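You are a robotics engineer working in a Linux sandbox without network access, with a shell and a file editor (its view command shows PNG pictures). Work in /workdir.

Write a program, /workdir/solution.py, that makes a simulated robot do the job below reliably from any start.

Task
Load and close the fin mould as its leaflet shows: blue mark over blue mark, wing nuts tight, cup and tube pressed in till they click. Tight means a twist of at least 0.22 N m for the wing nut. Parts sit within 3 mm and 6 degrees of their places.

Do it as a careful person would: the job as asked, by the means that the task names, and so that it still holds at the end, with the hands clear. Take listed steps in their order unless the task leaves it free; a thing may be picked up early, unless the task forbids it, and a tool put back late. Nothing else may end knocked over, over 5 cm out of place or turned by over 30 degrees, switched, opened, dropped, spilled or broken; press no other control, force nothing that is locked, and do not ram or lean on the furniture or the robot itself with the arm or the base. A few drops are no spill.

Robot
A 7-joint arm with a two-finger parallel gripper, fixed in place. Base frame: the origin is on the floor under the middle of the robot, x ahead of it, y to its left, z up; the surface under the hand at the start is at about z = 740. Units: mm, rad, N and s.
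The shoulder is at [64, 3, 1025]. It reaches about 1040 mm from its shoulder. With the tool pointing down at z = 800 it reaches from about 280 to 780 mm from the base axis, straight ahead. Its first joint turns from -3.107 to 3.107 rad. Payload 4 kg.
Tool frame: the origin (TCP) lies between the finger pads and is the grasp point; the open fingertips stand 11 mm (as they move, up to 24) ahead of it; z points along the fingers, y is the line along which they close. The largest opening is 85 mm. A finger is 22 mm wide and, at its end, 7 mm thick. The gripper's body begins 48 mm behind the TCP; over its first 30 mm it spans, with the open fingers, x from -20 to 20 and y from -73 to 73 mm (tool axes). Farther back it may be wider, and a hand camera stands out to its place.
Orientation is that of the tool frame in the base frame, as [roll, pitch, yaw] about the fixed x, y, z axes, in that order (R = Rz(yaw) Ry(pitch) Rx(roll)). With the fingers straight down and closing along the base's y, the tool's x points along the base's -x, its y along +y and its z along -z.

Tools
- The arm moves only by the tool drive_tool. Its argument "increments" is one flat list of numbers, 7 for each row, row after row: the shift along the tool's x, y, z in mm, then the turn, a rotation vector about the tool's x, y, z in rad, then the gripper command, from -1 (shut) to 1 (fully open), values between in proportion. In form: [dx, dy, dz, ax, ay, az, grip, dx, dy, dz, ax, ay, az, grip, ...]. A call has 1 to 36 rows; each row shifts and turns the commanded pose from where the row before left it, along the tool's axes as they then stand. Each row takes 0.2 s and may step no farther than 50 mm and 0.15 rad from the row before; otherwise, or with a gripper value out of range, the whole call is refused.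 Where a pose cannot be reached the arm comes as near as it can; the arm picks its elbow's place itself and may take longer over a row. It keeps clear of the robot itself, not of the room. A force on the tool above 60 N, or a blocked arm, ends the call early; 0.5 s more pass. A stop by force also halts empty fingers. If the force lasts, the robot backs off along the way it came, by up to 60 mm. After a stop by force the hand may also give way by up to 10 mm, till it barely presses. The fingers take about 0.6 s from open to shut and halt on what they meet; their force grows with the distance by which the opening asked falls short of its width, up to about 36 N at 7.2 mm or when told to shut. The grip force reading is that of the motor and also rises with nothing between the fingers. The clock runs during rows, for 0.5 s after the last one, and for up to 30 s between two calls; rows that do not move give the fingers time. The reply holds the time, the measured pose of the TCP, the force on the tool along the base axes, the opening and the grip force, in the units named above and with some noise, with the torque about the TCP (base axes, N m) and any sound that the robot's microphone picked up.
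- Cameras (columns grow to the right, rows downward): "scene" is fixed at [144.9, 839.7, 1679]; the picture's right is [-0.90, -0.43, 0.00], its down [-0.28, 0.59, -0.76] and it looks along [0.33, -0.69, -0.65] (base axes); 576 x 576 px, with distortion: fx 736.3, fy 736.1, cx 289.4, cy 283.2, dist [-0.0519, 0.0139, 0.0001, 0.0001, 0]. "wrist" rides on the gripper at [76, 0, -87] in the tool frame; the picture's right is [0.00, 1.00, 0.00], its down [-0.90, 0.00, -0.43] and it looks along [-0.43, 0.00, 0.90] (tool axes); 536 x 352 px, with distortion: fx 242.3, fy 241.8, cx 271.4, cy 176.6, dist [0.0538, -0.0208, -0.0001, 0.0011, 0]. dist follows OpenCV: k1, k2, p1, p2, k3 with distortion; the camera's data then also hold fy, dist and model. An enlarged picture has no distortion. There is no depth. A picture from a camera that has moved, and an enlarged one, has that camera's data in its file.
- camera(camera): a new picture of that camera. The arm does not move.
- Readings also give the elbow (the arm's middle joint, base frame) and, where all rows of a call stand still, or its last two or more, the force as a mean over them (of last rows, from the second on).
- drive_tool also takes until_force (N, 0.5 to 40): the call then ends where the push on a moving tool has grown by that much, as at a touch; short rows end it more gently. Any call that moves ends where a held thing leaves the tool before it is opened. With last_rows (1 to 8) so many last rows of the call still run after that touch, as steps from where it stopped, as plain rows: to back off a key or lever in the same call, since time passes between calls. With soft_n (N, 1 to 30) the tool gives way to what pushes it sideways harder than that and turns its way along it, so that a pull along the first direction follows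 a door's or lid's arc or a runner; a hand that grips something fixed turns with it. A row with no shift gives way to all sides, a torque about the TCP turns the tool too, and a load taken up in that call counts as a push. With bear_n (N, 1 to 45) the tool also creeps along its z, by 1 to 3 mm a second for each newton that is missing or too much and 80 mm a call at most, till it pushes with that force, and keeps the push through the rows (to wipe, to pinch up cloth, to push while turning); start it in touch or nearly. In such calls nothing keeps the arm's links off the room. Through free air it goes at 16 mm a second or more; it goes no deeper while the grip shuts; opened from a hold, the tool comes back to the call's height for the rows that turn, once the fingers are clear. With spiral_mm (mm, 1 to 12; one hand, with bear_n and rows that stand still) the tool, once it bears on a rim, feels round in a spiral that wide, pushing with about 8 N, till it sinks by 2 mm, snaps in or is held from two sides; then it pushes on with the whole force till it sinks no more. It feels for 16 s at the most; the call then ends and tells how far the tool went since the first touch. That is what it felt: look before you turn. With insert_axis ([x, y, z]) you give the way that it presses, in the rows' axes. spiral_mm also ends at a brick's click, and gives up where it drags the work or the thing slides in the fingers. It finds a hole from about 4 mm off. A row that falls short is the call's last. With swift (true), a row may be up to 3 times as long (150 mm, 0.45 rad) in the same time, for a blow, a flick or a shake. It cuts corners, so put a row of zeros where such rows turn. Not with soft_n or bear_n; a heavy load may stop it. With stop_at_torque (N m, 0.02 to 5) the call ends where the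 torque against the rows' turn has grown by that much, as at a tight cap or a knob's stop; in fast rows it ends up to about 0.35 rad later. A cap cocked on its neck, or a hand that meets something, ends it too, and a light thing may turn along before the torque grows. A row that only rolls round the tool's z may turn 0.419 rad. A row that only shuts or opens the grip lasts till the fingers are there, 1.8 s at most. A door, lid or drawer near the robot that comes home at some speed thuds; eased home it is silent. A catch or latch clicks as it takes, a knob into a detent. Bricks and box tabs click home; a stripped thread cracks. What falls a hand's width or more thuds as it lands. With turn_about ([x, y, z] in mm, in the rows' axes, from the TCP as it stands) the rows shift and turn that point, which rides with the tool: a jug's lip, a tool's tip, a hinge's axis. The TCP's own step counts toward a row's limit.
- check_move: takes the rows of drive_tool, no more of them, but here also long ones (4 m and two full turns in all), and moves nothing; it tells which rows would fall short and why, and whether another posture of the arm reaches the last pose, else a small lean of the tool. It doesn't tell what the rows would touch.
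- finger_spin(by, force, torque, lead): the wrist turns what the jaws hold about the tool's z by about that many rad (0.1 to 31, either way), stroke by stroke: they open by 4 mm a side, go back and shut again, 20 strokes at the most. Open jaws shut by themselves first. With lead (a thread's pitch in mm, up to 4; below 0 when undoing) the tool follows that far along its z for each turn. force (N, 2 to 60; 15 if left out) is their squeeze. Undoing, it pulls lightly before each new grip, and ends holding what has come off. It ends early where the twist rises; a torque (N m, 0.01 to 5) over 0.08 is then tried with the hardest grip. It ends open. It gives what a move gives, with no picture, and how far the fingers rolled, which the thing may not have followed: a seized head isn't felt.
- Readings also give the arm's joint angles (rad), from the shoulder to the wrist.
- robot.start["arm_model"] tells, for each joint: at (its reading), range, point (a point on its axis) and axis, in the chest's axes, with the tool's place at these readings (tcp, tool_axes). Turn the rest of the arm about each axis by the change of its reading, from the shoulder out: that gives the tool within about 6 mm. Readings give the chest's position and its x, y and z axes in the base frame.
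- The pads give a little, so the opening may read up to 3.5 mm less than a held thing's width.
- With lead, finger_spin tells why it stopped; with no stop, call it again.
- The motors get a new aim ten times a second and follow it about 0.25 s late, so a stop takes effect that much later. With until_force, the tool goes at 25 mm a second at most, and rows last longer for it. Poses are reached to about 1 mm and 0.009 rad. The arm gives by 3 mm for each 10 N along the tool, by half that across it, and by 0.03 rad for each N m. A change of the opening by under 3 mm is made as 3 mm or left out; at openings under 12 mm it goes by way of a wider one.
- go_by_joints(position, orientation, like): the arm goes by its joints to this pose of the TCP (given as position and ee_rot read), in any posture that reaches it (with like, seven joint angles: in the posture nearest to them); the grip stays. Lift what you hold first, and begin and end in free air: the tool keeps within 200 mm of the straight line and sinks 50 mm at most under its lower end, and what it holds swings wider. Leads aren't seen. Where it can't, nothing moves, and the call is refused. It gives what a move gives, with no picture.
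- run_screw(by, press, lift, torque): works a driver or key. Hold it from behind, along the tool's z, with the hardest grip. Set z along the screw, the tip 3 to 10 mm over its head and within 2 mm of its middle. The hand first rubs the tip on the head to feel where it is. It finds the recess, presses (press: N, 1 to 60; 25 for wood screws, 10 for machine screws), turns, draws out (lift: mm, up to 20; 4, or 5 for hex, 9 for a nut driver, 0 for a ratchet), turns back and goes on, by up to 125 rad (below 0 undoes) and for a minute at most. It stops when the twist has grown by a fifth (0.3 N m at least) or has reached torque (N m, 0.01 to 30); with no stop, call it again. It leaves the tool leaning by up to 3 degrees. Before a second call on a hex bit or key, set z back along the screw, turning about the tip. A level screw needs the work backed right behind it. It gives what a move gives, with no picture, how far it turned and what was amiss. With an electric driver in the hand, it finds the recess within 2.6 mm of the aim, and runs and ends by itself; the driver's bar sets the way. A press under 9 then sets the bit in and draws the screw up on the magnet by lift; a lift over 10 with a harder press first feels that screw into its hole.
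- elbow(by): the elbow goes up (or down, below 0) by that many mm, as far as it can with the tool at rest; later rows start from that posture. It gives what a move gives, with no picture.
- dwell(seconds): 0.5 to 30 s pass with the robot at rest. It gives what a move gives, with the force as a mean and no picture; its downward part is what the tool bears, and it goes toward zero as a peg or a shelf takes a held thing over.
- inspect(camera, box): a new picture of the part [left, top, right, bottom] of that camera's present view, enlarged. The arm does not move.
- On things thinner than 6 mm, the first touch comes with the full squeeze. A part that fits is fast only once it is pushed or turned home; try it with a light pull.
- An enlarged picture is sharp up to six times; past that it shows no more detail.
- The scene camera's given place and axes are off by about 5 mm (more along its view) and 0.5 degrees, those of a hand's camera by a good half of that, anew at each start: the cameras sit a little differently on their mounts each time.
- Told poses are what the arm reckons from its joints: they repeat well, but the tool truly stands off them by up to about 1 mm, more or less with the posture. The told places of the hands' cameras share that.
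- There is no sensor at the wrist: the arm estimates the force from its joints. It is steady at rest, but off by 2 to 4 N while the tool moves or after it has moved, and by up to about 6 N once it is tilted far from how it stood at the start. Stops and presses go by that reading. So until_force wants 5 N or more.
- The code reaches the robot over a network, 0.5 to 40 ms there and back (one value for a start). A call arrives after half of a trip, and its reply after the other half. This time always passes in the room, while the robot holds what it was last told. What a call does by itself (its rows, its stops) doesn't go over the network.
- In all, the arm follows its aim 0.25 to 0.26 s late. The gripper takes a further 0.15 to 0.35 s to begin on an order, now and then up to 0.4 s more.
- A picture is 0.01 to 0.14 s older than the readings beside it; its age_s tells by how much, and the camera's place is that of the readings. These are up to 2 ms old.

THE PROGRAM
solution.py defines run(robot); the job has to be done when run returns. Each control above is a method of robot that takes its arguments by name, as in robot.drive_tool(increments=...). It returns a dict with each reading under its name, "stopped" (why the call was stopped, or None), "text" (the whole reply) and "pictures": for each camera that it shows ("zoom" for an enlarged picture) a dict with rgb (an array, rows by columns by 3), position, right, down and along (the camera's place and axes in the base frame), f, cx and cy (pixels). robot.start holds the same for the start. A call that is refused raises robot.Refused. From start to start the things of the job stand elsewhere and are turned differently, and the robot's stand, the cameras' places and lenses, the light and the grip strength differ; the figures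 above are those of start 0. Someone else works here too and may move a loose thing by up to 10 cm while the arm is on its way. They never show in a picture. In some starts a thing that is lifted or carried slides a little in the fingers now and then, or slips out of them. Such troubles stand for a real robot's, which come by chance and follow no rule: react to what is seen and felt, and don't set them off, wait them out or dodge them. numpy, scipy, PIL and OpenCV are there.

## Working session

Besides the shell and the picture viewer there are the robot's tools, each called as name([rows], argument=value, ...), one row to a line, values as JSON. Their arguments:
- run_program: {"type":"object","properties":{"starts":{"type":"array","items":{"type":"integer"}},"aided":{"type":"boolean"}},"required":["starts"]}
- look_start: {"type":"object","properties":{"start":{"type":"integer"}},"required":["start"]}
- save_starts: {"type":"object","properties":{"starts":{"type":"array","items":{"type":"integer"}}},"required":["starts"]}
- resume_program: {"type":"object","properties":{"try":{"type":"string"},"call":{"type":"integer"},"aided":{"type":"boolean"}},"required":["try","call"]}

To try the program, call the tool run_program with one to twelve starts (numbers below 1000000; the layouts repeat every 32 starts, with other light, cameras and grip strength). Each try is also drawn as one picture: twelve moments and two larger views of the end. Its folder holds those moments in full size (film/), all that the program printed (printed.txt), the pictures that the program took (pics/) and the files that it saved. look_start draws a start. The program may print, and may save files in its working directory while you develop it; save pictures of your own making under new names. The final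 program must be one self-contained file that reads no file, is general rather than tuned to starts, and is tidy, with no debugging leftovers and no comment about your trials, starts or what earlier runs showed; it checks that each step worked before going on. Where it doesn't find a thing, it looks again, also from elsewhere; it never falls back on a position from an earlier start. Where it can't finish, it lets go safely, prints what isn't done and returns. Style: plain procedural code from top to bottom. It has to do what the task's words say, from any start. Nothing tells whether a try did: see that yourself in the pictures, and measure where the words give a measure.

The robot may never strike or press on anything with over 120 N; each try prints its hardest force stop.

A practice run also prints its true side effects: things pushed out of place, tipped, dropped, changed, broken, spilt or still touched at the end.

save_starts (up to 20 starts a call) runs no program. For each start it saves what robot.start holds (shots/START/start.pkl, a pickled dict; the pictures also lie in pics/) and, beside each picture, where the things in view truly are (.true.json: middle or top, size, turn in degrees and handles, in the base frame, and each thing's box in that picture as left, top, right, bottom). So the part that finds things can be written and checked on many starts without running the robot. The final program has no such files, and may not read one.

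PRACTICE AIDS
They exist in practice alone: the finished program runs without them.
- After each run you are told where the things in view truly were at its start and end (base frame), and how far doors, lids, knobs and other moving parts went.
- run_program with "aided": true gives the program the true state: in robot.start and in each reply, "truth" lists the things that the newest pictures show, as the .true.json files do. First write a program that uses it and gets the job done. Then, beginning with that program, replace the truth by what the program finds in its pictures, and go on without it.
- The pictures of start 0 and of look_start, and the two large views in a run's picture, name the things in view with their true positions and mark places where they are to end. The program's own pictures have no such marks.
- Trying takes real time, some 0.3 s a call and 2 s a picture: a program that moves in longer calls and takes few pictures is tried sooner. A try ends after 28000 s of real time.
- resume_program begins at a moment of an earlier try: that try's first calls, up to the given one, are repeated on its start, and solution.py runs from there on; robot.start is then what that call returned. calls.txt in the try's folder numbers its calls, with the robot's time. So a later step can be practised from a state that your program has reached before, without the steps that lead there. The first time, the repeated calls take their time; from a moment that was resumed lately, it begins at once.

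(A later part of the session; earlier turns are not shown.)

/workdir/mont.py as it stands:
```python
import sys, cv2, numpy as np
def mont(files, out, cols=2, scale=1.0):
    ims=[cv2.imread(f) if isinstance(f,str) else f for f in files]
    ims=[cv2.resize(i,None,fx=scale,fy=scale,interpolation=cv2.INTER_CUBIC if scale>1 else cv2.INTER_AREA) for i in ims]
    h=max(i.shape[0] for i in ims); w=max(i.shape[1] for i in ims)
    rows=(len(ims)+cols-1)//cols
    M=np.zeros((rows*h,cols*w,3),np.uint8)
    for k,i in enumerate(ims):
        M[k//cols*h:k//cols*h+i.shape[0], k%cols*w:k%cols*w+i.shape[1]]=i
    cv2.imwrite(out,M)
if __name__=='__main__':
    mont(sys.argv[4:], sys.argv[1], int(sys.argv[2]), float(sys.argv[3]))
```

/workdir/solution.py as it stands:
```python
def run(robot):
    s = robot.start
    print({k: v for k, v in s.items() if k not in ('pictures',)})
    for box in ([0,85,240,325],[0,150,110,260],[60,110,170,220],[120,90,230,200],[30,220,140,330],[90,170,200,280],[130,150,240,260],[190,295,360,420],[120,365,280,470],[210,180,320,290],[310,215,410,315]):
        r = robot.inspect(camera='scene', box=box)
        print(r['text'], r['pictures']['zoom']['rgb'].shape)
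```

View /workdir/v/a.png

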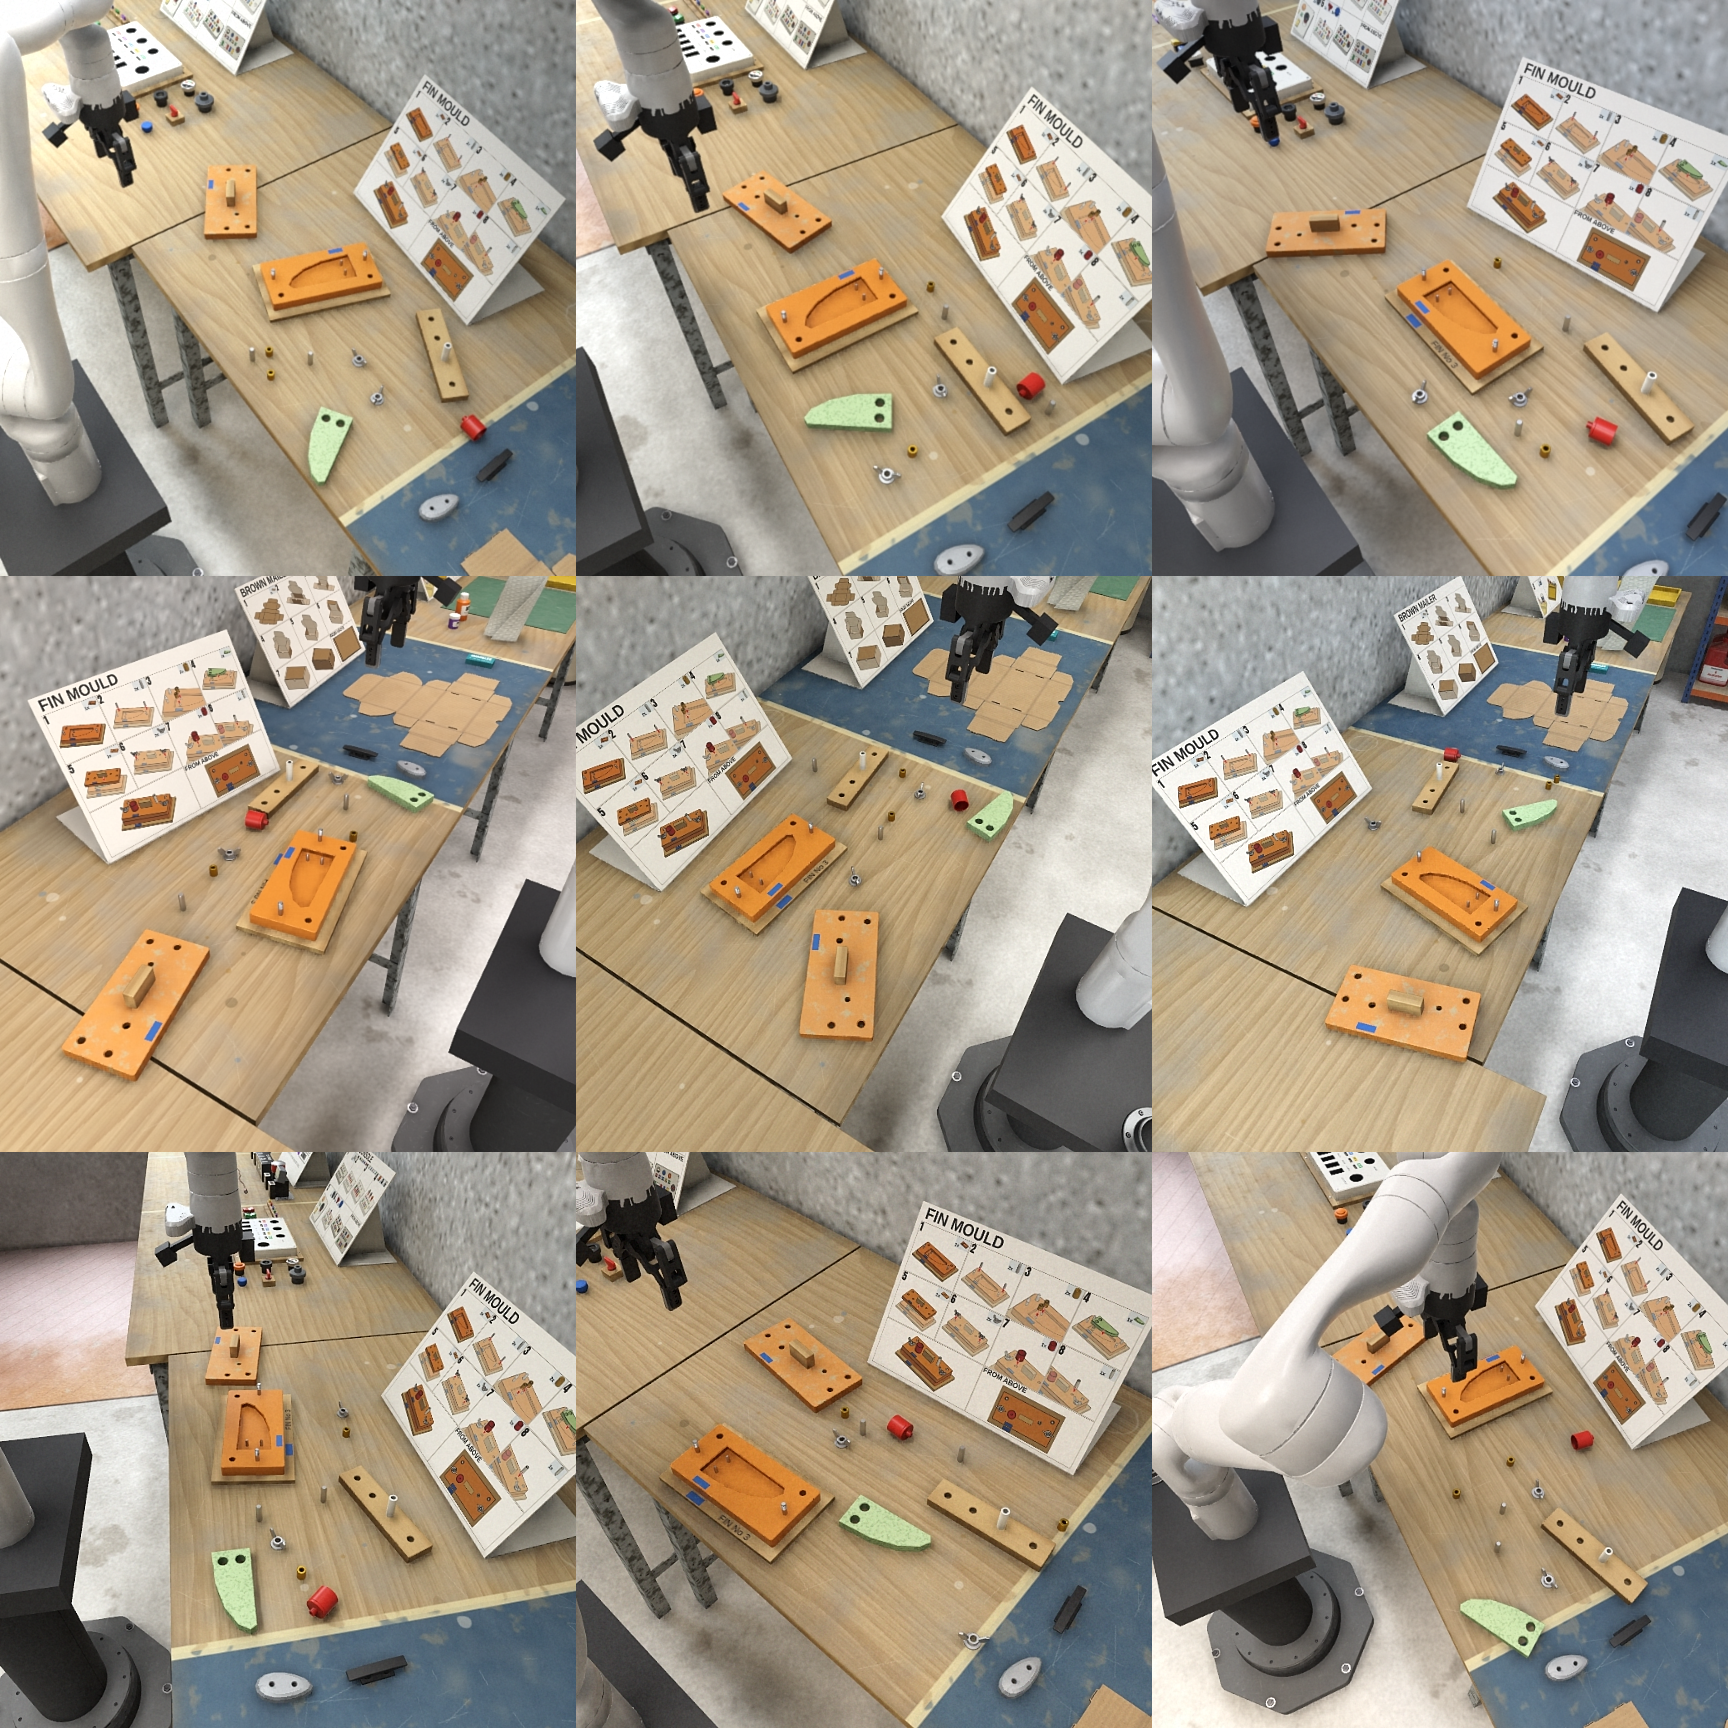

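```bash
cd /workdir; python3 - <<'E'
import json,pickle
for s in range(15,20):
    t=json.load(open(f'shots/{s}/pics/000_scene.true.json'))['things']
    t2=json.load(open(f'shots/{s}/pics/000_wrist.true.json'))['things']
    d=pickle.load(open(f'shots/{s}/start.pkl','rb'))
    print('---',s,d['position'],d['ee_rot'],d['pictures']['scene']['position'], len(t),len(t2))
    seen=[]
    for o in t+t2:
        if 'size' not in o: print(o); continue
        k=(o['name'],tuple(o['centre']))
        if k in seen: continue
        seen.append(k)
        print('  ',o['name'][-10:].ljust(10),[int(v) for v in o['centre']],int(o['yaw']),o['tilt'],end=';')
    print()
print(d.keys()); print({k:(v if k!='rgb' else v.shape) for k,v in d['pictures']['wrist'].items()})
for s in range(20):
    d=pickle.load(open(f'shots/{s}/start.pkl','rb'))
    w=d['pictures']['wrist']; c=d['pictures']['scene']
    print(s,w['rgb'].shape,w['f'],w['cx'],w['cy'],w['dist'][:2],(w['position']-d['position']).round(1),w['along'].round(3),c['f'], d['joint angles'])
E
python3 mont.py v/a.png 3 1 shots/{1,2,3,4,5,6,7,8,9,11,14,15}/pics/000_wrist.png
```

```text
--- 15 [450.8, -303.3, 1050.6] [3.14, 0.0, -3.138] [ 107.   549.4 1388.3] 16 16
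   fin mould  [644, 105, 770] -179 0;   teel dowel [634, -290, 758] -137 0;   teel dowel [476, 9, 758] 109 0;   brass bush [574, -259, 749] -90 0;   brass bush [504, -167, 749] 67 0;   n fin core [483, -277, 749] 80 0;   mould top  [667, 281, 764] 1 0;   wing nut   [677, -12, 751] 89 0;   wing nut   [551, -155, 751] 128 0;   ouring cup [449, -89, 755] -65 90;    vent tube [707, -259, 775] -80 0;   zinc anode [515, -430, 748] -10 0;   lack cleat [635, -430, 748] 5 0;   lled block [704, -241, 749] -80 0;{'name': 'brown mailer left inner wall', 'centre': [530.0, -546.0, 741.0], 'handles': [[530.0, -522.0, 741.0]], 'moves': 'turns', 'axis': [1.0, 0.0, 0.0], 'pivot': [530.0, -577.0, 741.0], 'now': 0.0, 'shut_open': [90.0, 0.0], 'box': [433, 201, 485, 226]}
{'name': 'brown mailer left wall top', 'centre': [530.0, -580.0, 741.0], 'moves': 'turns', 'axis': [1.0, 0.0, 0.0], 'pivot': [530.0, -583.0, 741.0], 'now': 0.0, 'shut_open': [90.0, 0.0], 'box': [444, 199, 486, 215]}
{'name': 'brown mailer left inner wall', 'centre': [530.0, -546.0, 741.0], 'handles': [[530.0, -522.0, 741.0]], 'moves': 'turns', 'axis': [1.0, 0.0, 0.0], 'pivot': [530.0, -577.0, 741.0], 'now': 0.0, 'shut_open': [90.0, 0.0], 'box': [105, 129, 157, 185]}
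{'name': 'brown mailer left wall top', 'centre': [530.0, -580.0, 741.0], 'moves': 'turns', 'axis': [1.0, 0.0, 0.0], 'pivot': [530.0, -583.0, 741.0], 'now': 0.0, 'shut_open': [90.0, 0.0], 'box': [101, 129, 123, 185]}

--- 16 [460.0, 2.8, 1039.0] [3.141, 0.001, 3.141] [ 146.6  614.  1565.6] 13 13
   fin mould  [623, 107, 770] -165 0;   teel dowel [455, -32, 758] 117 0;   teel dowel [550, -254, 758] -82 0;   brass bush [439, 81, 749] 171 0;   brass bush [710, -28, 749] 32 0;   n fin core [401, -143, 749] -83 0;   mould top  [448, 375, 764] 108 0;   wing nut   [745, -133, 751] 54 0;   wing nut   [534, -152, 751] -84 0;   ouring cup [507, -228, 755] -174 90;    vent tube [645, -139, 775] -86 0;   lled block [644, -122, 749] -86 0;   zinc anode [465, -330, 748] -10 0;
--- 17 [310.0, 312.5, 1011.2] [3.14, 0.0, 3.142] [ 375.5 -617.4 1429.7] 11 11
   fin mould  [658, 129, 770] -176 0;   teel dowel [789, -276, 758] -34 0;   teel dowel [669, -20, 758] 13 0;   brass bush [428, 98, 749] 108 0;   brass bush [646, -283, 749] -101 0;   n fin core [526, -182, 749] 44 0;   mould top  [678, 348, 764] -161 0;   wing nut   [521, -7, 751] 116 0;   wing nut   [564, -80, 751] -149 0;   ouring cup [803, -97, 755] 107 90;    vent tube [731, -182, 775] -94 0;
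--- 18 [516.4, -68.7, 1058.2] [3.142, 0.0, 3.141] [ 423.9 -704.4 1447.7] 12 12
   fin mould  [680, 15, 770] -30 0;   teel dowel [642, -207, 758] -1 0;   teel dowel [404, -180, 758] -161 0;   brass bush [517, -166, 749] -170 0;   brass bush [637, -354, 749] 152 0;   n fin core [495, -319, 749] -6 0;   mould top  [564, 352, 764] 27 0;   wing nut   [525, -231, 751] -169 0;   wing nut   [820, -166, 751] -82 0;   ouring cup [745, -164, 755] 180 90;    vent tube [705, -248, 775] -90 0;   lled block [705, -230, 749] -90 0;
--- 19 [420.2, -187.1, 1083.4] [-3.14, 0.002, -3.14] [ 125.1 -721.4 1481.6] 13 13
   fin mould  [436, 122, 770] 75 0;   teel dowel [646, -240, 758] -40 0;   teel dowel [306, -328, 758] 110 0;   brass bush [444, -96, 749] 13 0;   brass bush [364, -313, 749] 157 0;   n fin core [423, -220, 749] -158 0;   mould top  [656, 45, 764] 85 0;   wing nut   [659, -378, 751] 81 0;   wing nut   [489, -397, 751] 45 0;   ouring cup [539, -191, 755] 51 90;    vent tube [605, -298, 775] -90 0;   lled block [605, -280, 749] -90 0;   zinc anode [415, -480, 748] -10 0;
dict_keys(['stopped', 'text', 'clock', 'position', 'ee_rot', 'contact_force', 'ft_torque', 'grip_width', 'gripper_force', 'joint angles', 'elbow', 'chest position', 'chest axes', 'pictures', 'arm_model'])
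{'position': array([ 343.2, -187.7, 1170.1]), 'right': array([-0.0019,  1.    , -0.0019]), 'down': array([0.9025, 0.0026, 0.4307]), 'along': array([ 4.307e-01, -9.000e-04, -9.025e-01]), 'f': 242.3, 'cx': 271.4, 'cy': 176.6, 'fy': 241.8, 'dist': array([ 0.0538, -0.0208, -0.0001,  0.0011,  0.    ]), 'model': 'radial', 'age_s': 0.02, 'rgb': (352, 536, 3)}
0 (352, 536, 3) 242.3 271.4 176.6 [ 0.0538 -0.0208] [-76.5  -0.6  86.9] [ 0.43  -0.001 -0.903] 736.3 [2.208, -0.901, 1.314, 1.658, 0.874, 1.717, 2.272]
1 (352, 536, 3) 242.3 271.4 176.6 [ 0.0538 -0.0208] [-76.3   0.7  87. ] [ 0.43   0.002 -0.903] 736.3 [0.813, 0.264, -0.007, 1.527, 0.0, 1.349, 2.323]
2 (352, 536, 3) 242.3 271.4 176.6 [ 0.0538 -0.0208] [-76.1   0.6  86.8] [ 0.43   0.    -0.903] 583.4 [-0.038, 0.278, -0.648, 1.676, 0.176, 1.246, 2.496]
3 (352, 536, 3) 242.3 271.4 176.6 [ 0.0538 -0.0208] [-77.5   0.   87.1] [ 0.432 -0.    -0.902] 597.7 [0.887, 0.222, 0.014, 1.485, -0.002, 1.435, 2.269]
4 (352, 536, 3) 242.3 271.4 176.6 [ 0.0538 -0.0208] [-77.1   1.   86.9] [ 0.431 -0.    -0.902] 599.0 [0.115, 0.26, 0.522, 1.449, -0.129, 1.466, -2.737]
5 (352, 536, 3) 242.3 271.4 176.6 [ 0.0538 -0.0208] [-76.3  -0.6  86.7] [ 0.429  0.001 -0.903] 523.2 [-0.007, 0.232, 0.569, 1.468, -0.126, 1.478, -2.567]
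6 (352, 536, 3) 242.3 271.4 176.6 [ 0.0538 -0.0208] [-75.7  -0.5  86.9] [ 0.43   0.001 -0.903] 517.1 [0.271, 0.201, 0.653, 1.524, -0.122, 1.459, -2.756]
7 (352, 536, 3) 242.3 271.4 176.6 [ 0.0538 -0.0208] [-76.    0.7  86.8] [ 0.433 -0.    -0.902] 520.5 [0.026, 0.422, -0.616, 1.581, 0.257, 1.218, 2.452]
8 (352, 536, 3) 242.3 271.4 176.6 [ 0.0538 -0.0208] [-77.2   0.3  86.8] [ 0.431 -0.    -0.902] 648.6 [0.648, 0.454, -0.037, 1.262, 0.016, 1.426, 2.459]
9 (352, 536, 3) 242.3 271.4 176.6 [ 0.0538 -0.0208] [-77.4  -0.4  86.9] [ 0.428 -0.    -0.904] 536.1 [2.115, -0.859, 1.335, 1.63, 0.838, 1.71, 2.396]
10 (352, 536, 3) 242.3 271.4 176.6 [ 0.0538 -0.0208] [-77.2  -1.1  86.7] [ 0.432  0.001 -0.902] 555.3 [0.26, 0.503, -0.45, 1.36, 0.22, 1.328, 2.431]
11 (352, 536, 3) 242.3 271.4 176.6 [ 0.0538 -0.0208] [-77.2   0.1  87.1] [ 0.431 -0.001 -0.902] 604.4 [0.014, 0.271, -0.555, 1.489, 0.143, 1.422, 2.567]
12 (352, 536, 3) 242.3 271.4 176.6 [ 0.0538 -0.0208] [-76.   -0.5  86.7] [ 0.434 -0.001 -0.901] 627.7 [0.367, 0.52, 0.789, 1.436, -0.372, 1.335, -2.7]
13 (352, 536, 3) 242.3 271.4 176.6 [ 0.0538 -0.0208] [-77.4  -0.6  87.2] [ 0.431  0.    -0.902] 591.8 [-0.586, 0.412, -1.141, 1.487, 0.374, 1.48, 2.585]
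14 (352, 536, 3) 242.3 271.4 176.6 [ 0.0538 -0.0208] [-75.8   0.7  87.1] [ 0.431  0.    -0.902] 736.3 [0.272, 0.386, 0.845, 1.58, -0.297, 1.311, -2.534]
15 (352, 536, 3) 242.3 271.4 176.6 [ 0.0538 -0.0208] [-76.9   0.5  86.8] [ 0.43   0.001 -0.903] 565.0 [-0.408, 0.464, 0.426, 1.271, -0.187, 1.447, -2.323]
16 (352, 536, 3) 242.3 271.4 176.6 [ 0.0538 -0.0208] [-75.8  -0.5  86.6] [ 0.43   0.001 -0.903] 560.2 [-0.834, 0.82, -1.705, 1.587, 0.815, 1.656, 2.302]
17 (352, 536, 3) 242.3 271.4 176.6 [ 0.0538 -0.0208] [-76.8  -0.3  86.6] [ 0.43   0.002 -0.903] 574.9 [0.805, 0.26, -0.113, 1.676, 0.03, 1.208, 2.218]
18 (352, 536, 3) 242.3 271.4 176.6 [ 0.0538 -0.0208] [-76.2   1.2  87. ] [ 0.429  0.001 -0.903] 426.7 [0.218, 0.391, 0.564, 1.377, -0.206, 1.431, -2.801]
19 (352, 536, 3) 242.3 271.4 176.6 [ 0.0538 -0.0208] [-77.   -0.6  86.7] [ 0.431 -0.001 -0.902] 527.9 [-0.037, 0.239, 0.585, 1.497, -0.131, 1.443, -2.517]
```

View /workdir/v/a.png

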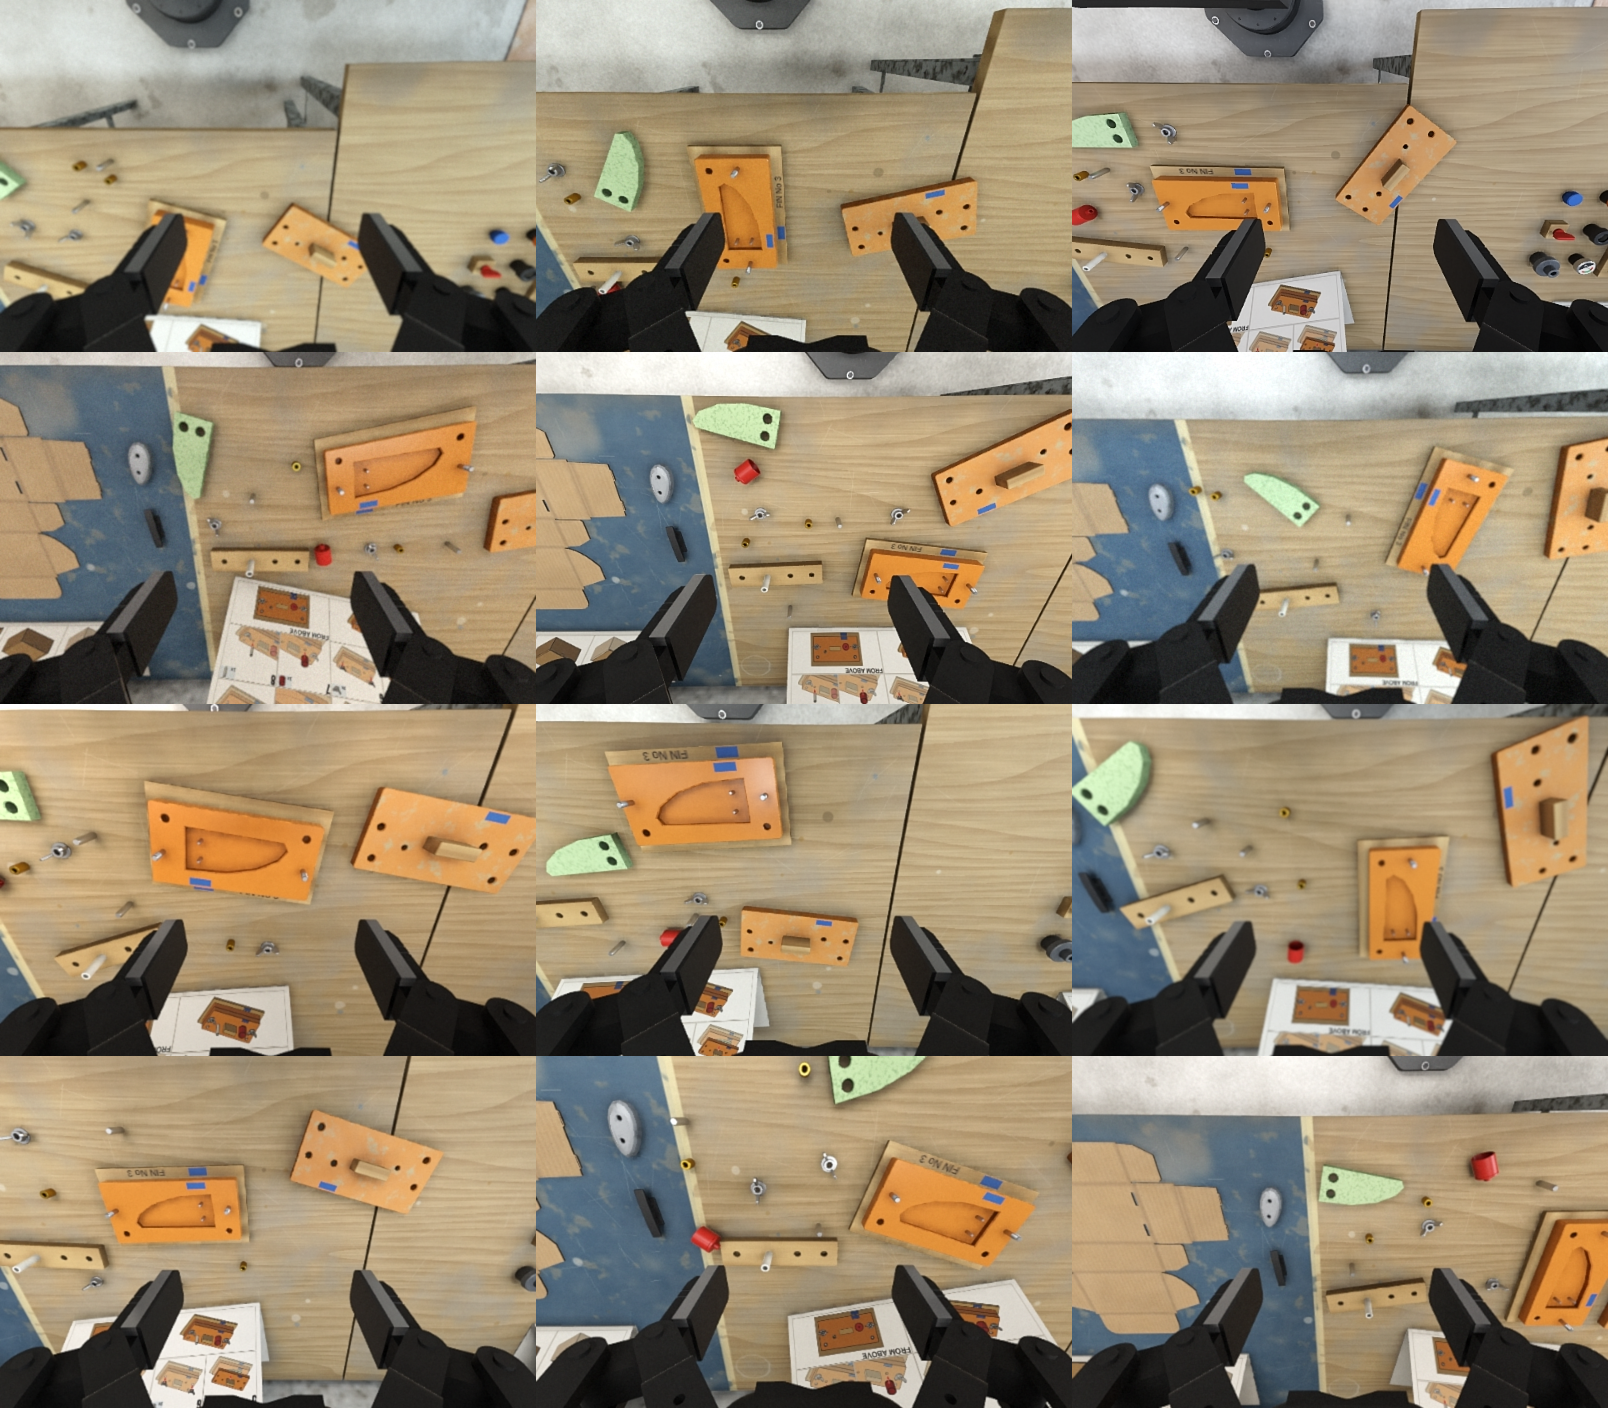

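```bash
cd /workdir; mkdir -p dev; cat > dev/base.py <<'E'
import numpy as np, cv2, pickle, time
from scipy.spatial.transform import Rotation as Rot
LOG=[]
def rot_of(r): return Rot.from_euler('xyz', r['ee_rot']).as_matrix()
def down(yaw, tilt=0.0):
    """tool down; tool x points to heading yaw; tilt about tool y"""
    c,s=np.cos(yaw),np.sin(yaw)
    R=np.array([[c,s,0],[s,-c,0],[0,0,-1.0]])
    return R@Rot.from_rotvec([0,tilt,0]).as_matrix()
class S: pass
def init(robot):
    S.robot=robot; S.last=robot.start; S.grip=1.0
def rows_to(p0,R0,p1,R1,grip,step=45,turn=0.14,nmin=1):
    rv=Rot.from_matrix(R0.T@R1).as_rotvec()
    n=int(max(nmin,np.ceil(np.linalg.norm(p1-p0)/step),np.ceil(np.linalg.norm(rv)/turn)))
    rows=[];R=R0
    for i in range(n):
        rows.append(list(R.T@(p1-p0)/n)+list(rv/n)+[grip])
        R=R@Rot.from_rotvec(rv/n).as_matrix()
    return rows
def drive(rows,**k):
    r=S.robot.drive_tool(increments=[float(v) for row in rows for v in row],**k)
    S.last=r
    return r
def move(p,R,grip=None,step=45,**k):
    if grip is not None: S.grip=grip
    rows=rows_to(np.array(S.last['position']),rot_of(S.last),np.array(p,float),R,S.grip,step)
    r=drive(rows,**k)
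    e=np.array(r['position'])-p
    print('move',np.round(p,1),'err',e.round(2),Rot.from_matrix(R.T@rot_of(r)).as_rotvec().round(4),r['stopped'],r['contact_force'],r['joint angles'],r['clock'])
    return r
def keep(tag,r):
    LOG.append((tag,{k:v for k,v in r.items()},{k:v for k,v in S.last.items() if k!='pictures'}))
    return r
def dump(name='log.pkl'):
    pickle.dump(LOG,open(name,'wb'))
def proj(c,P):
    d=np.asarray(P,float)-c['position']
    z=d@c['along']
    return np.stack([c['cx']+c['f']*(d@c['right'])/z,c['cy']+c.get('fy',c['f'])*(d@c['down'])/z],-1)
E
cat > dev/e1.py <<'E'
def run(robot):
    init(robot)
    r=move([480,20,900],down(np.pi))
    print(r['text']); print(r.keys(), r['pictures'].keys())
    r=move([480,20,900],down(np.pi))
    r=drive([[0,0,0,0,0,0,1]]); print(r['text'])
    r=drive([[0,0,0,0,0,0,1]]); print(r['text'])
    r=robot.check_move(increments=[0,0,0,0,0,-2.0,1]); print(r)
    r=robot.check_move(increments=[0,0,0,0,0,2.0,1]); print(r)
    t=time.time()
    w=keep('w',robot.camera(camera='wrist')); print(w['text'],w.keys(),time.time()-t)
    t=time.time()
    z=keep('z',robot.inspect(camera='wrist',box=[180,60,450,240])); print(z['text'],z.keys(),{k:(v if k!='rgb' else v.shape) for k,v in z['pictures']['zoom'].items()},time.time()-t)
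    z=keep('z',robot.inspect(camera='wrist',box=[250,100,340,190])); print(z['text'],{k:(v if k!='rgb' else v.shape) for k,v in z['pictures']['zoom'].items()})
    z=keep('z',robot.inspect(camera='wrist',box=[0,0,536,352])); print(z['text'],{k:(v if k!='rgb' else v.shape) for k,v in z['pictures']['zoom'].items()})
    z=keep('z',robot.inspect(camera='wrist',box=[250,100,280,130])); print(z['text'],{k:(v if k!='rgb' else v.shape) for k,v in z['pictures']['zoom'].items()})
    sc=robot.start['pictures']['scene']
    for yaw in (np.pi, np.pi*0.75, np.pi*1.2):
        move([480,20,900],down(yaw))
        u=proj(sc,[480,20,1000])
        keep('s',robot.inspect(camera='scene',box=[u[0]-90,u[1]-90,u[0]+90,u[1]+90]))
    dump()
E
cat dev/base.py dev/e1.py > solution.py
```

```text
(no output)
```

run_program(starts=[0])

```text
start 0: the program ran to its end; ended at 9 s after 17 calls; force stops 0; side effects: none; picture: runs/003_start0/film.png
truly, at the start (base frame, mm): fin mould middle [557.0, 45.0, 770.0], turned -9.0 degrees; steel dowel middle [747.0, 23.0, 758.0], turned -100.0 degrees; steel dowel middle [532.0, -172.0, 758.0], turned 136.0 degrees; brass bush middle [731.0, -106.0, 749.0], turned 168.0 degrees; brass bush middle [785.0, -183.0, 749.0], turned -48.0 degrees; green fin core middle [494.0, -294.0, 749.0], turned 116.0 degrees; mould top middle [606.0, 224.0, 764.0], turned 6.0 degrees; wing nut middle [792.0, -377.0, 751.0], turned 68.0 degrees; wing nut middle [627.0, -280.0, 751.0], turned 11.0 degrees; red pouring cup middle [636.0, -188.0, 755.0], turned 77.0 degrees; white vent tube middle [705.0, -298.0, 775.0], turned -90.0 degrees
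truly, at the end (base frame, mm): fin mould middle [557.0, 45.0, 770.0], turned -9.0 degrees; steel dowel middle [747.0, 23.0, 758.0], turned -100.0 degrees; steel dowel middle [532.0, -172.0, 758.0], turned 136.0 degrees; brass bush middle [731.0, -106.0, 749.0], turned 168.0 degrees; brass bush middle [785.0, -183.0, 749.0], turned -48.0 degrees; green fin core middle [494.0, -294.0, 749.0], turned 116.0 degrees; mould top middle [606.0, 224.0, 764.0], turned 6.0 degrees; wing nut middle [792.0, -377.0, 751.0], turned 68.0 degrees; red pouring cup middle [636.0, -188.0, 755.0], turned 77.0 degrees; white vent tube middle [705.0, -298.0, 775.0], turned -90.0 degrees; drilled block middle [705.0, -280.0, 749.0], turned -90.0 degrees
 -251.0, 1235.0]
joints allow a turn about the tool's z of: [6.109, -1.047]
chest position: [-0.2, -0.1, 1024.9]
chest axes: [[1.0, 0.0, 0.0], [0.0, 1.0, 0.0], [0.0, 0.0, 1.0]]
{'stopped': None, 'text': 'would fall short: row 1 (row 1: joint 6, 7 at its end (1 is at the shoulder); short by 1.0 mm and 0.803 rad; another posture of the arm reaches the last pose)', 'would fall short': 'row 1 (row 1: joint 6, 7 at its end (1 is at the shoulder); short by 1.0 mm and 0.803 rad; another posture of the arm reaches the last pose)', 'pictures': {}}
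{'stopped': None, 'text': 'every row is in reach', 'every row is in reach': '', 'pictures': {}}
taken dict_keys(['stopped', 'text', 'taken', 'pictures']) 0.9640195369720459
1.97 times; it has an f, cx and cy of its own dict_keys(['stopped', 'text', '1.97 times; it has an f, cx and cy of its own', 'pictures']) {'position': array([403.9,  19.1, 987.2]), 'right': array([ 1.1e-03,  1.0e+00, -8.0e-04]), 'down': array([ 9.026e-01, -6.000e-04,  4.305e-01]), 'along': array([ 0.4305, -0.0012, -0.9026]), 'f': 476.4, 'cx': 185.9, 'cy': 226.6, 'age_s': 0.033, 'rgb': (351, 536, 3)} 0.5644118785858154
3.91 times; it has an f, cx and cy of its own {'position': array([403.9,  19.1, 987.2]), 'right': array([ 1.1e-03,  1.0e+00, -8.0e-04]), 'down': array([ 9.026e-01, -6.000e-04,  4.305e-01]), 'along': array([ 0.4305, -0.0012, -0.9026]), 'f': 947.4, 'cx': 176.4, 'cy': 298.3, 'age_s': 0.039, 'rgb': (351, 536, 3)}
1.02 times; it has an f, cx and cy of its own {'position': array([403.9,  19. , 987.2]), 'right': array([ 1.1e-03,  1.0e+00, -8.0e-04]), 'down': array([ 9.026e-01, -6.000e-04,  4.305e-01]), 'along': array([ 0.4305, -0.0012, -0.9026]), 'f': 246.4, 'cx': 270.1, 'cy': 175.9, 'age_s': 0.046, 'rgb': (351, 536, 3)}
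11.77 times; it has an f, cx and cy of its own {'position': array([403.9,  19. , 987.2]), 'right': array([ 1.1e-03,  1.0e+00, -8.0e-04]), 'down': array([ 9.026e-01, -6.000e-04,  4.305e-01]), 'along': array([ 0.4305, -0.0012, -0.9026]), 'f': 2852.4, 'cx': 343.3, 'cy': 899.1, 'age_s': 0.043, 'rgb': (351, 536, 3)}
move [480  20 900] err [-0.1  0.2  0.1] [-0.0056 -0.003  -0.0056] None [-2.2, -1.1, 0.7] [2.344, -1.066, 1.524, 1.85, 1.073, 1.47, 2.107] 4.8
move [480  20 900] err [ 0.  -0.2  0.1] [0.0016 0.002  0.0052] None [-1.5, 1.6, 0.3] [2.346, -0.941, 1.665, 1.845, 0.972, 1.337, 1.405] 6.6
move [480  20 900] err [-0.2  0.3  0. ] [-0.0016 -0.004  -0.0073] None [-0.3, 1.0, -0.8] [2.36, -1.162, 1.426, 1.848, 1.138, 1.585, 2.676] 9.3
```

```bash
cd /workdir; cut -c1-400 runs/003_start0/printed.txt | head -60; cat runs/003_start0/calls.txt; ls runs/003_start0 runs/003_start0/pics; cd runs/003_start0/pics; python3 /workdir/mont.py /workdir/v/a.png 3 1 $(ls *zoom.png)
```

```text
move [480  20 900] err [-0.7  0.2 -0.2] [0.0036 0.002  0.0016] None [-1.5, 1.5, -1.4] [2.351, -1.063, 1.531, 1.848, 1.072, 1.475, 2.098] 1.5
clock: 1.5
position: [479.3, 20.2, 899.8]
ee_rot: [-3.138, -0.002, 3.14]
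contact_force: [-1.5, 1.5, -1.4]
ft_torque: [-0.11, -0.17, -0.13]
grip_width: 85.3
gripper_force: 0.0
joint angles: [2.351, -1.063, 1.531, 1.848, 1.072, 1.475, 2.098]
elbow: [325.1, -251.1, 1235.0]
joints allow a turn about the tool's z of: [6.109, -1.047]
chest position: [-0.2, -0.1, 1024.9]
chest axes: [[1.0, 0.0, 0.0], [0.0, 1.0, 0.0], [0.0, 0.0, 1.0]]
dict_keys(['stopped', 'text', 'clock', 'position', 'ee_rot', 'contact_force', 'ft_torque', 'grip_width', 'gripper_force', 'joint angles', 'elbow', "joints allow a turn about the tool's z of", 'chest position', 'chest axes', 'pictures']) dict_keys([])
move [480  20 900] err [ 0.7 -0.4  0. ] [0.0016 0.002  0.0016] None [-0.3, -0.2, -1.3] [2.349, -1.065, 1.531, 1.843, 1.072, 1.477, 2.101] 2.2
clock: 3.0
position: [480.6, 19.6, 900.3]
ee_rot: [-3.138, 0.0, 3.14]
contact_force: [0.0, -0.6, -0.8]
mean force: [0.04, -0.58, -0.76]
ft_torque: [0.04, -0.03, -0.1]
grip_width: 85.3
gripper_force: 0.0
joint angles: [2.349, -1.063, 1.531, 1.845, 1.072, 1.477, 2.101]
elbow: [324.0, -251.0, 1235.0]
joints allow a turn about the tool's z of: [6.109, -1.047]
chest position: [-0.2, -0.1, 1024.9]
chest axes: [[1.0, 0.0, 0.0], [0.0, 1.0, 0.0], [0.0, 0.0, 1.0]]
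clock: 3.7
position: [480.6, 19.6, 900.2]
ee_rot: [-3.138, 0.0, 3.14]
contact_force: [0.1, -0.5, -0.8]
mean force: [0.04, -0.58, -0.76]
ft_torque: [0.02, -0.03, -0.11]
grip_width: 85.3
gripper_force: 0.0
joint angles: [2.349, -1.063, 1.531, 1.845, 1.072, 1.477, 2.101]
elbow: [324.0, -251.0, 1235.0]
joints allow a turn about the tool's z of: [6.109, -1.047]
chest position: [-0.2, -0.1, 1024.9]
chest axes: [[1.0, 0.0, 0.0], [0.0, 1.0, 0.0], [0.0, 0.0, 1.0]]
{'stopped': None, 'text': 'would fall short: row 1 (row 1: joint 6, 7 at its end (1 is at the shoulder); short by 1.0 mm and 0.803 rad; another posture of the arm reaches the last pose)', 'would fall short': 'row 1 (row 1: joint 6, 7 at its end (1 is at the shoulder); short by 1.0 mm and 0.803 rad; another posture of the arm reaches the last pose)', 'pictures': {}}
{'stopped': None, 'text': 'every row is in reach', 'every row is in reach': '', 'pictures': {}}
taken dict_keys(['stopped', 'text', 'taken', 'pictures']) 0.9640195369720459
1.97 times; it has an f, cx and cy of its own dict_keys(['stopped', 'text', '1.97 times; it has an f, cx and cy of its own', 'pictures']) {'position': array([403.9,  19.1, 987.2]), 'right': array([ 1.1e-03,  1.0e+00, -8.0e-04]), 'down': array([ 9.026e-01, -6.000e-04,  4.305e-01]), 'along': array([ 0.4305, -0.0012, -0.9026]), 'f': 476.4, 'cx': 185.9, 'cy': 226.6, 'age_s': 0.033, 'rgb': (351, 536, 3
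3.91 times; it has an f, cx and cy of its own {'position': array([403.9,  19.1, 987.2]), 'right': array([ 1.1e-03,  1.0e+00, -8.0e-04]), 'down': array([ 9.026e-01, -6.000e-04,  4.305e-01]), 'along': array([ 0.4305, -0.0012, -0.9026]), 'f': 947.4, 'cx': 176.4, 'cy': 298.3, 'age_s': 0.039, 'rgb': (351, 536, 3)}
1.02 times; it has an f, cx and cy of its own {'position': array([403.9,  19. , 987.2]), 'right': array([ 1.1e-03,  1.0e+00, -8.0e-04]), 'down': array([ 9.026e-01, -6.000e-04,  4.305e-01]), 'along': array([ 0.4305, -0.0012, -0.9026]), 'f': 246.4, 'cx': 270.1, 'cy': 175.9, 'age_s': 0.046, 'rgb': (351, 536, 3)}
11.77 times; it has an f, cx and cy of its own {'position': array([403.9,  19. , 987.2]), 'right': array([ 1.1e-03,  1.0e+00, -8.0e-04]), 'down': array([ 9.026e-01, -6.000e-04,  4.305e-01]), 'along': array([ 0.4305, -0.0012, -0.9026]), 'f': 2852.4, 'cx': 343.3, 'cy': 899.1, 'age_s': 0.043, 'rgb': (351, 536, 3)}
move [480  20 900] err [-0.1  0.2  0.1] [-0.0056 -0.003  -0.0056] None [-2.2, -1.1, 0.7] [2.344, -1.066, 1.524, 1.85, 1.073, 1.47, 2.107] 4.8
move [480  20 900] err [ 0.  -0.2  0.1] [0.0016 0.002  0.0052] None [-1.5, 1.6, 0.3] [2.346, -0.941, 1.665, 1.845, 0.972, 1.337, 1.405] 6.6
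move [480  20 900] err [-0.2  0.3  0. ] [-0.0016 -0.004  -0.0073] None [-0.3, 1.0, -0.8] [2.36, -1.162, 1.426, 1.848, 1.138, 1.585, 2.676] 9.3
1 1.5 s drive_tool
2 2.2 s drive_tool
3 3.0 s drive_tool
4 3.7 s drive_tool
5 3.7 s check_move
6 3.7 s check_move
7 3.8 s camera
8 3.8 s inspect
9 3.8 s inspect
10 3.9 s inspect
11 3.9 s inspect
12 4.8 s drive_tool
13 4.8 s inspect
14 6.6 s drive_tool
15 6.6 s inspect
16 9.3 s drive_tool
17 9.4 s inspect
runs/003_start0:
calls.txt
film
film.png
log.pkl
pics
printed.txt
solution.py

runs/003_start0/pics:
000_scene.json
000_scene.png
000_wrist.json
000_wrist.png
007_wrist.json
007_wrist.png
008_zoom.json
008_zoom.png
009_zoom.json
009_zoom.png
010_zoom.json
010_zoom.png
011_zoom.json
011_zoom.png
013_zoom.json
013_zoom.png
016_zoom.json
016_zoom.png
018_zoom.json
018_zoom.png
```

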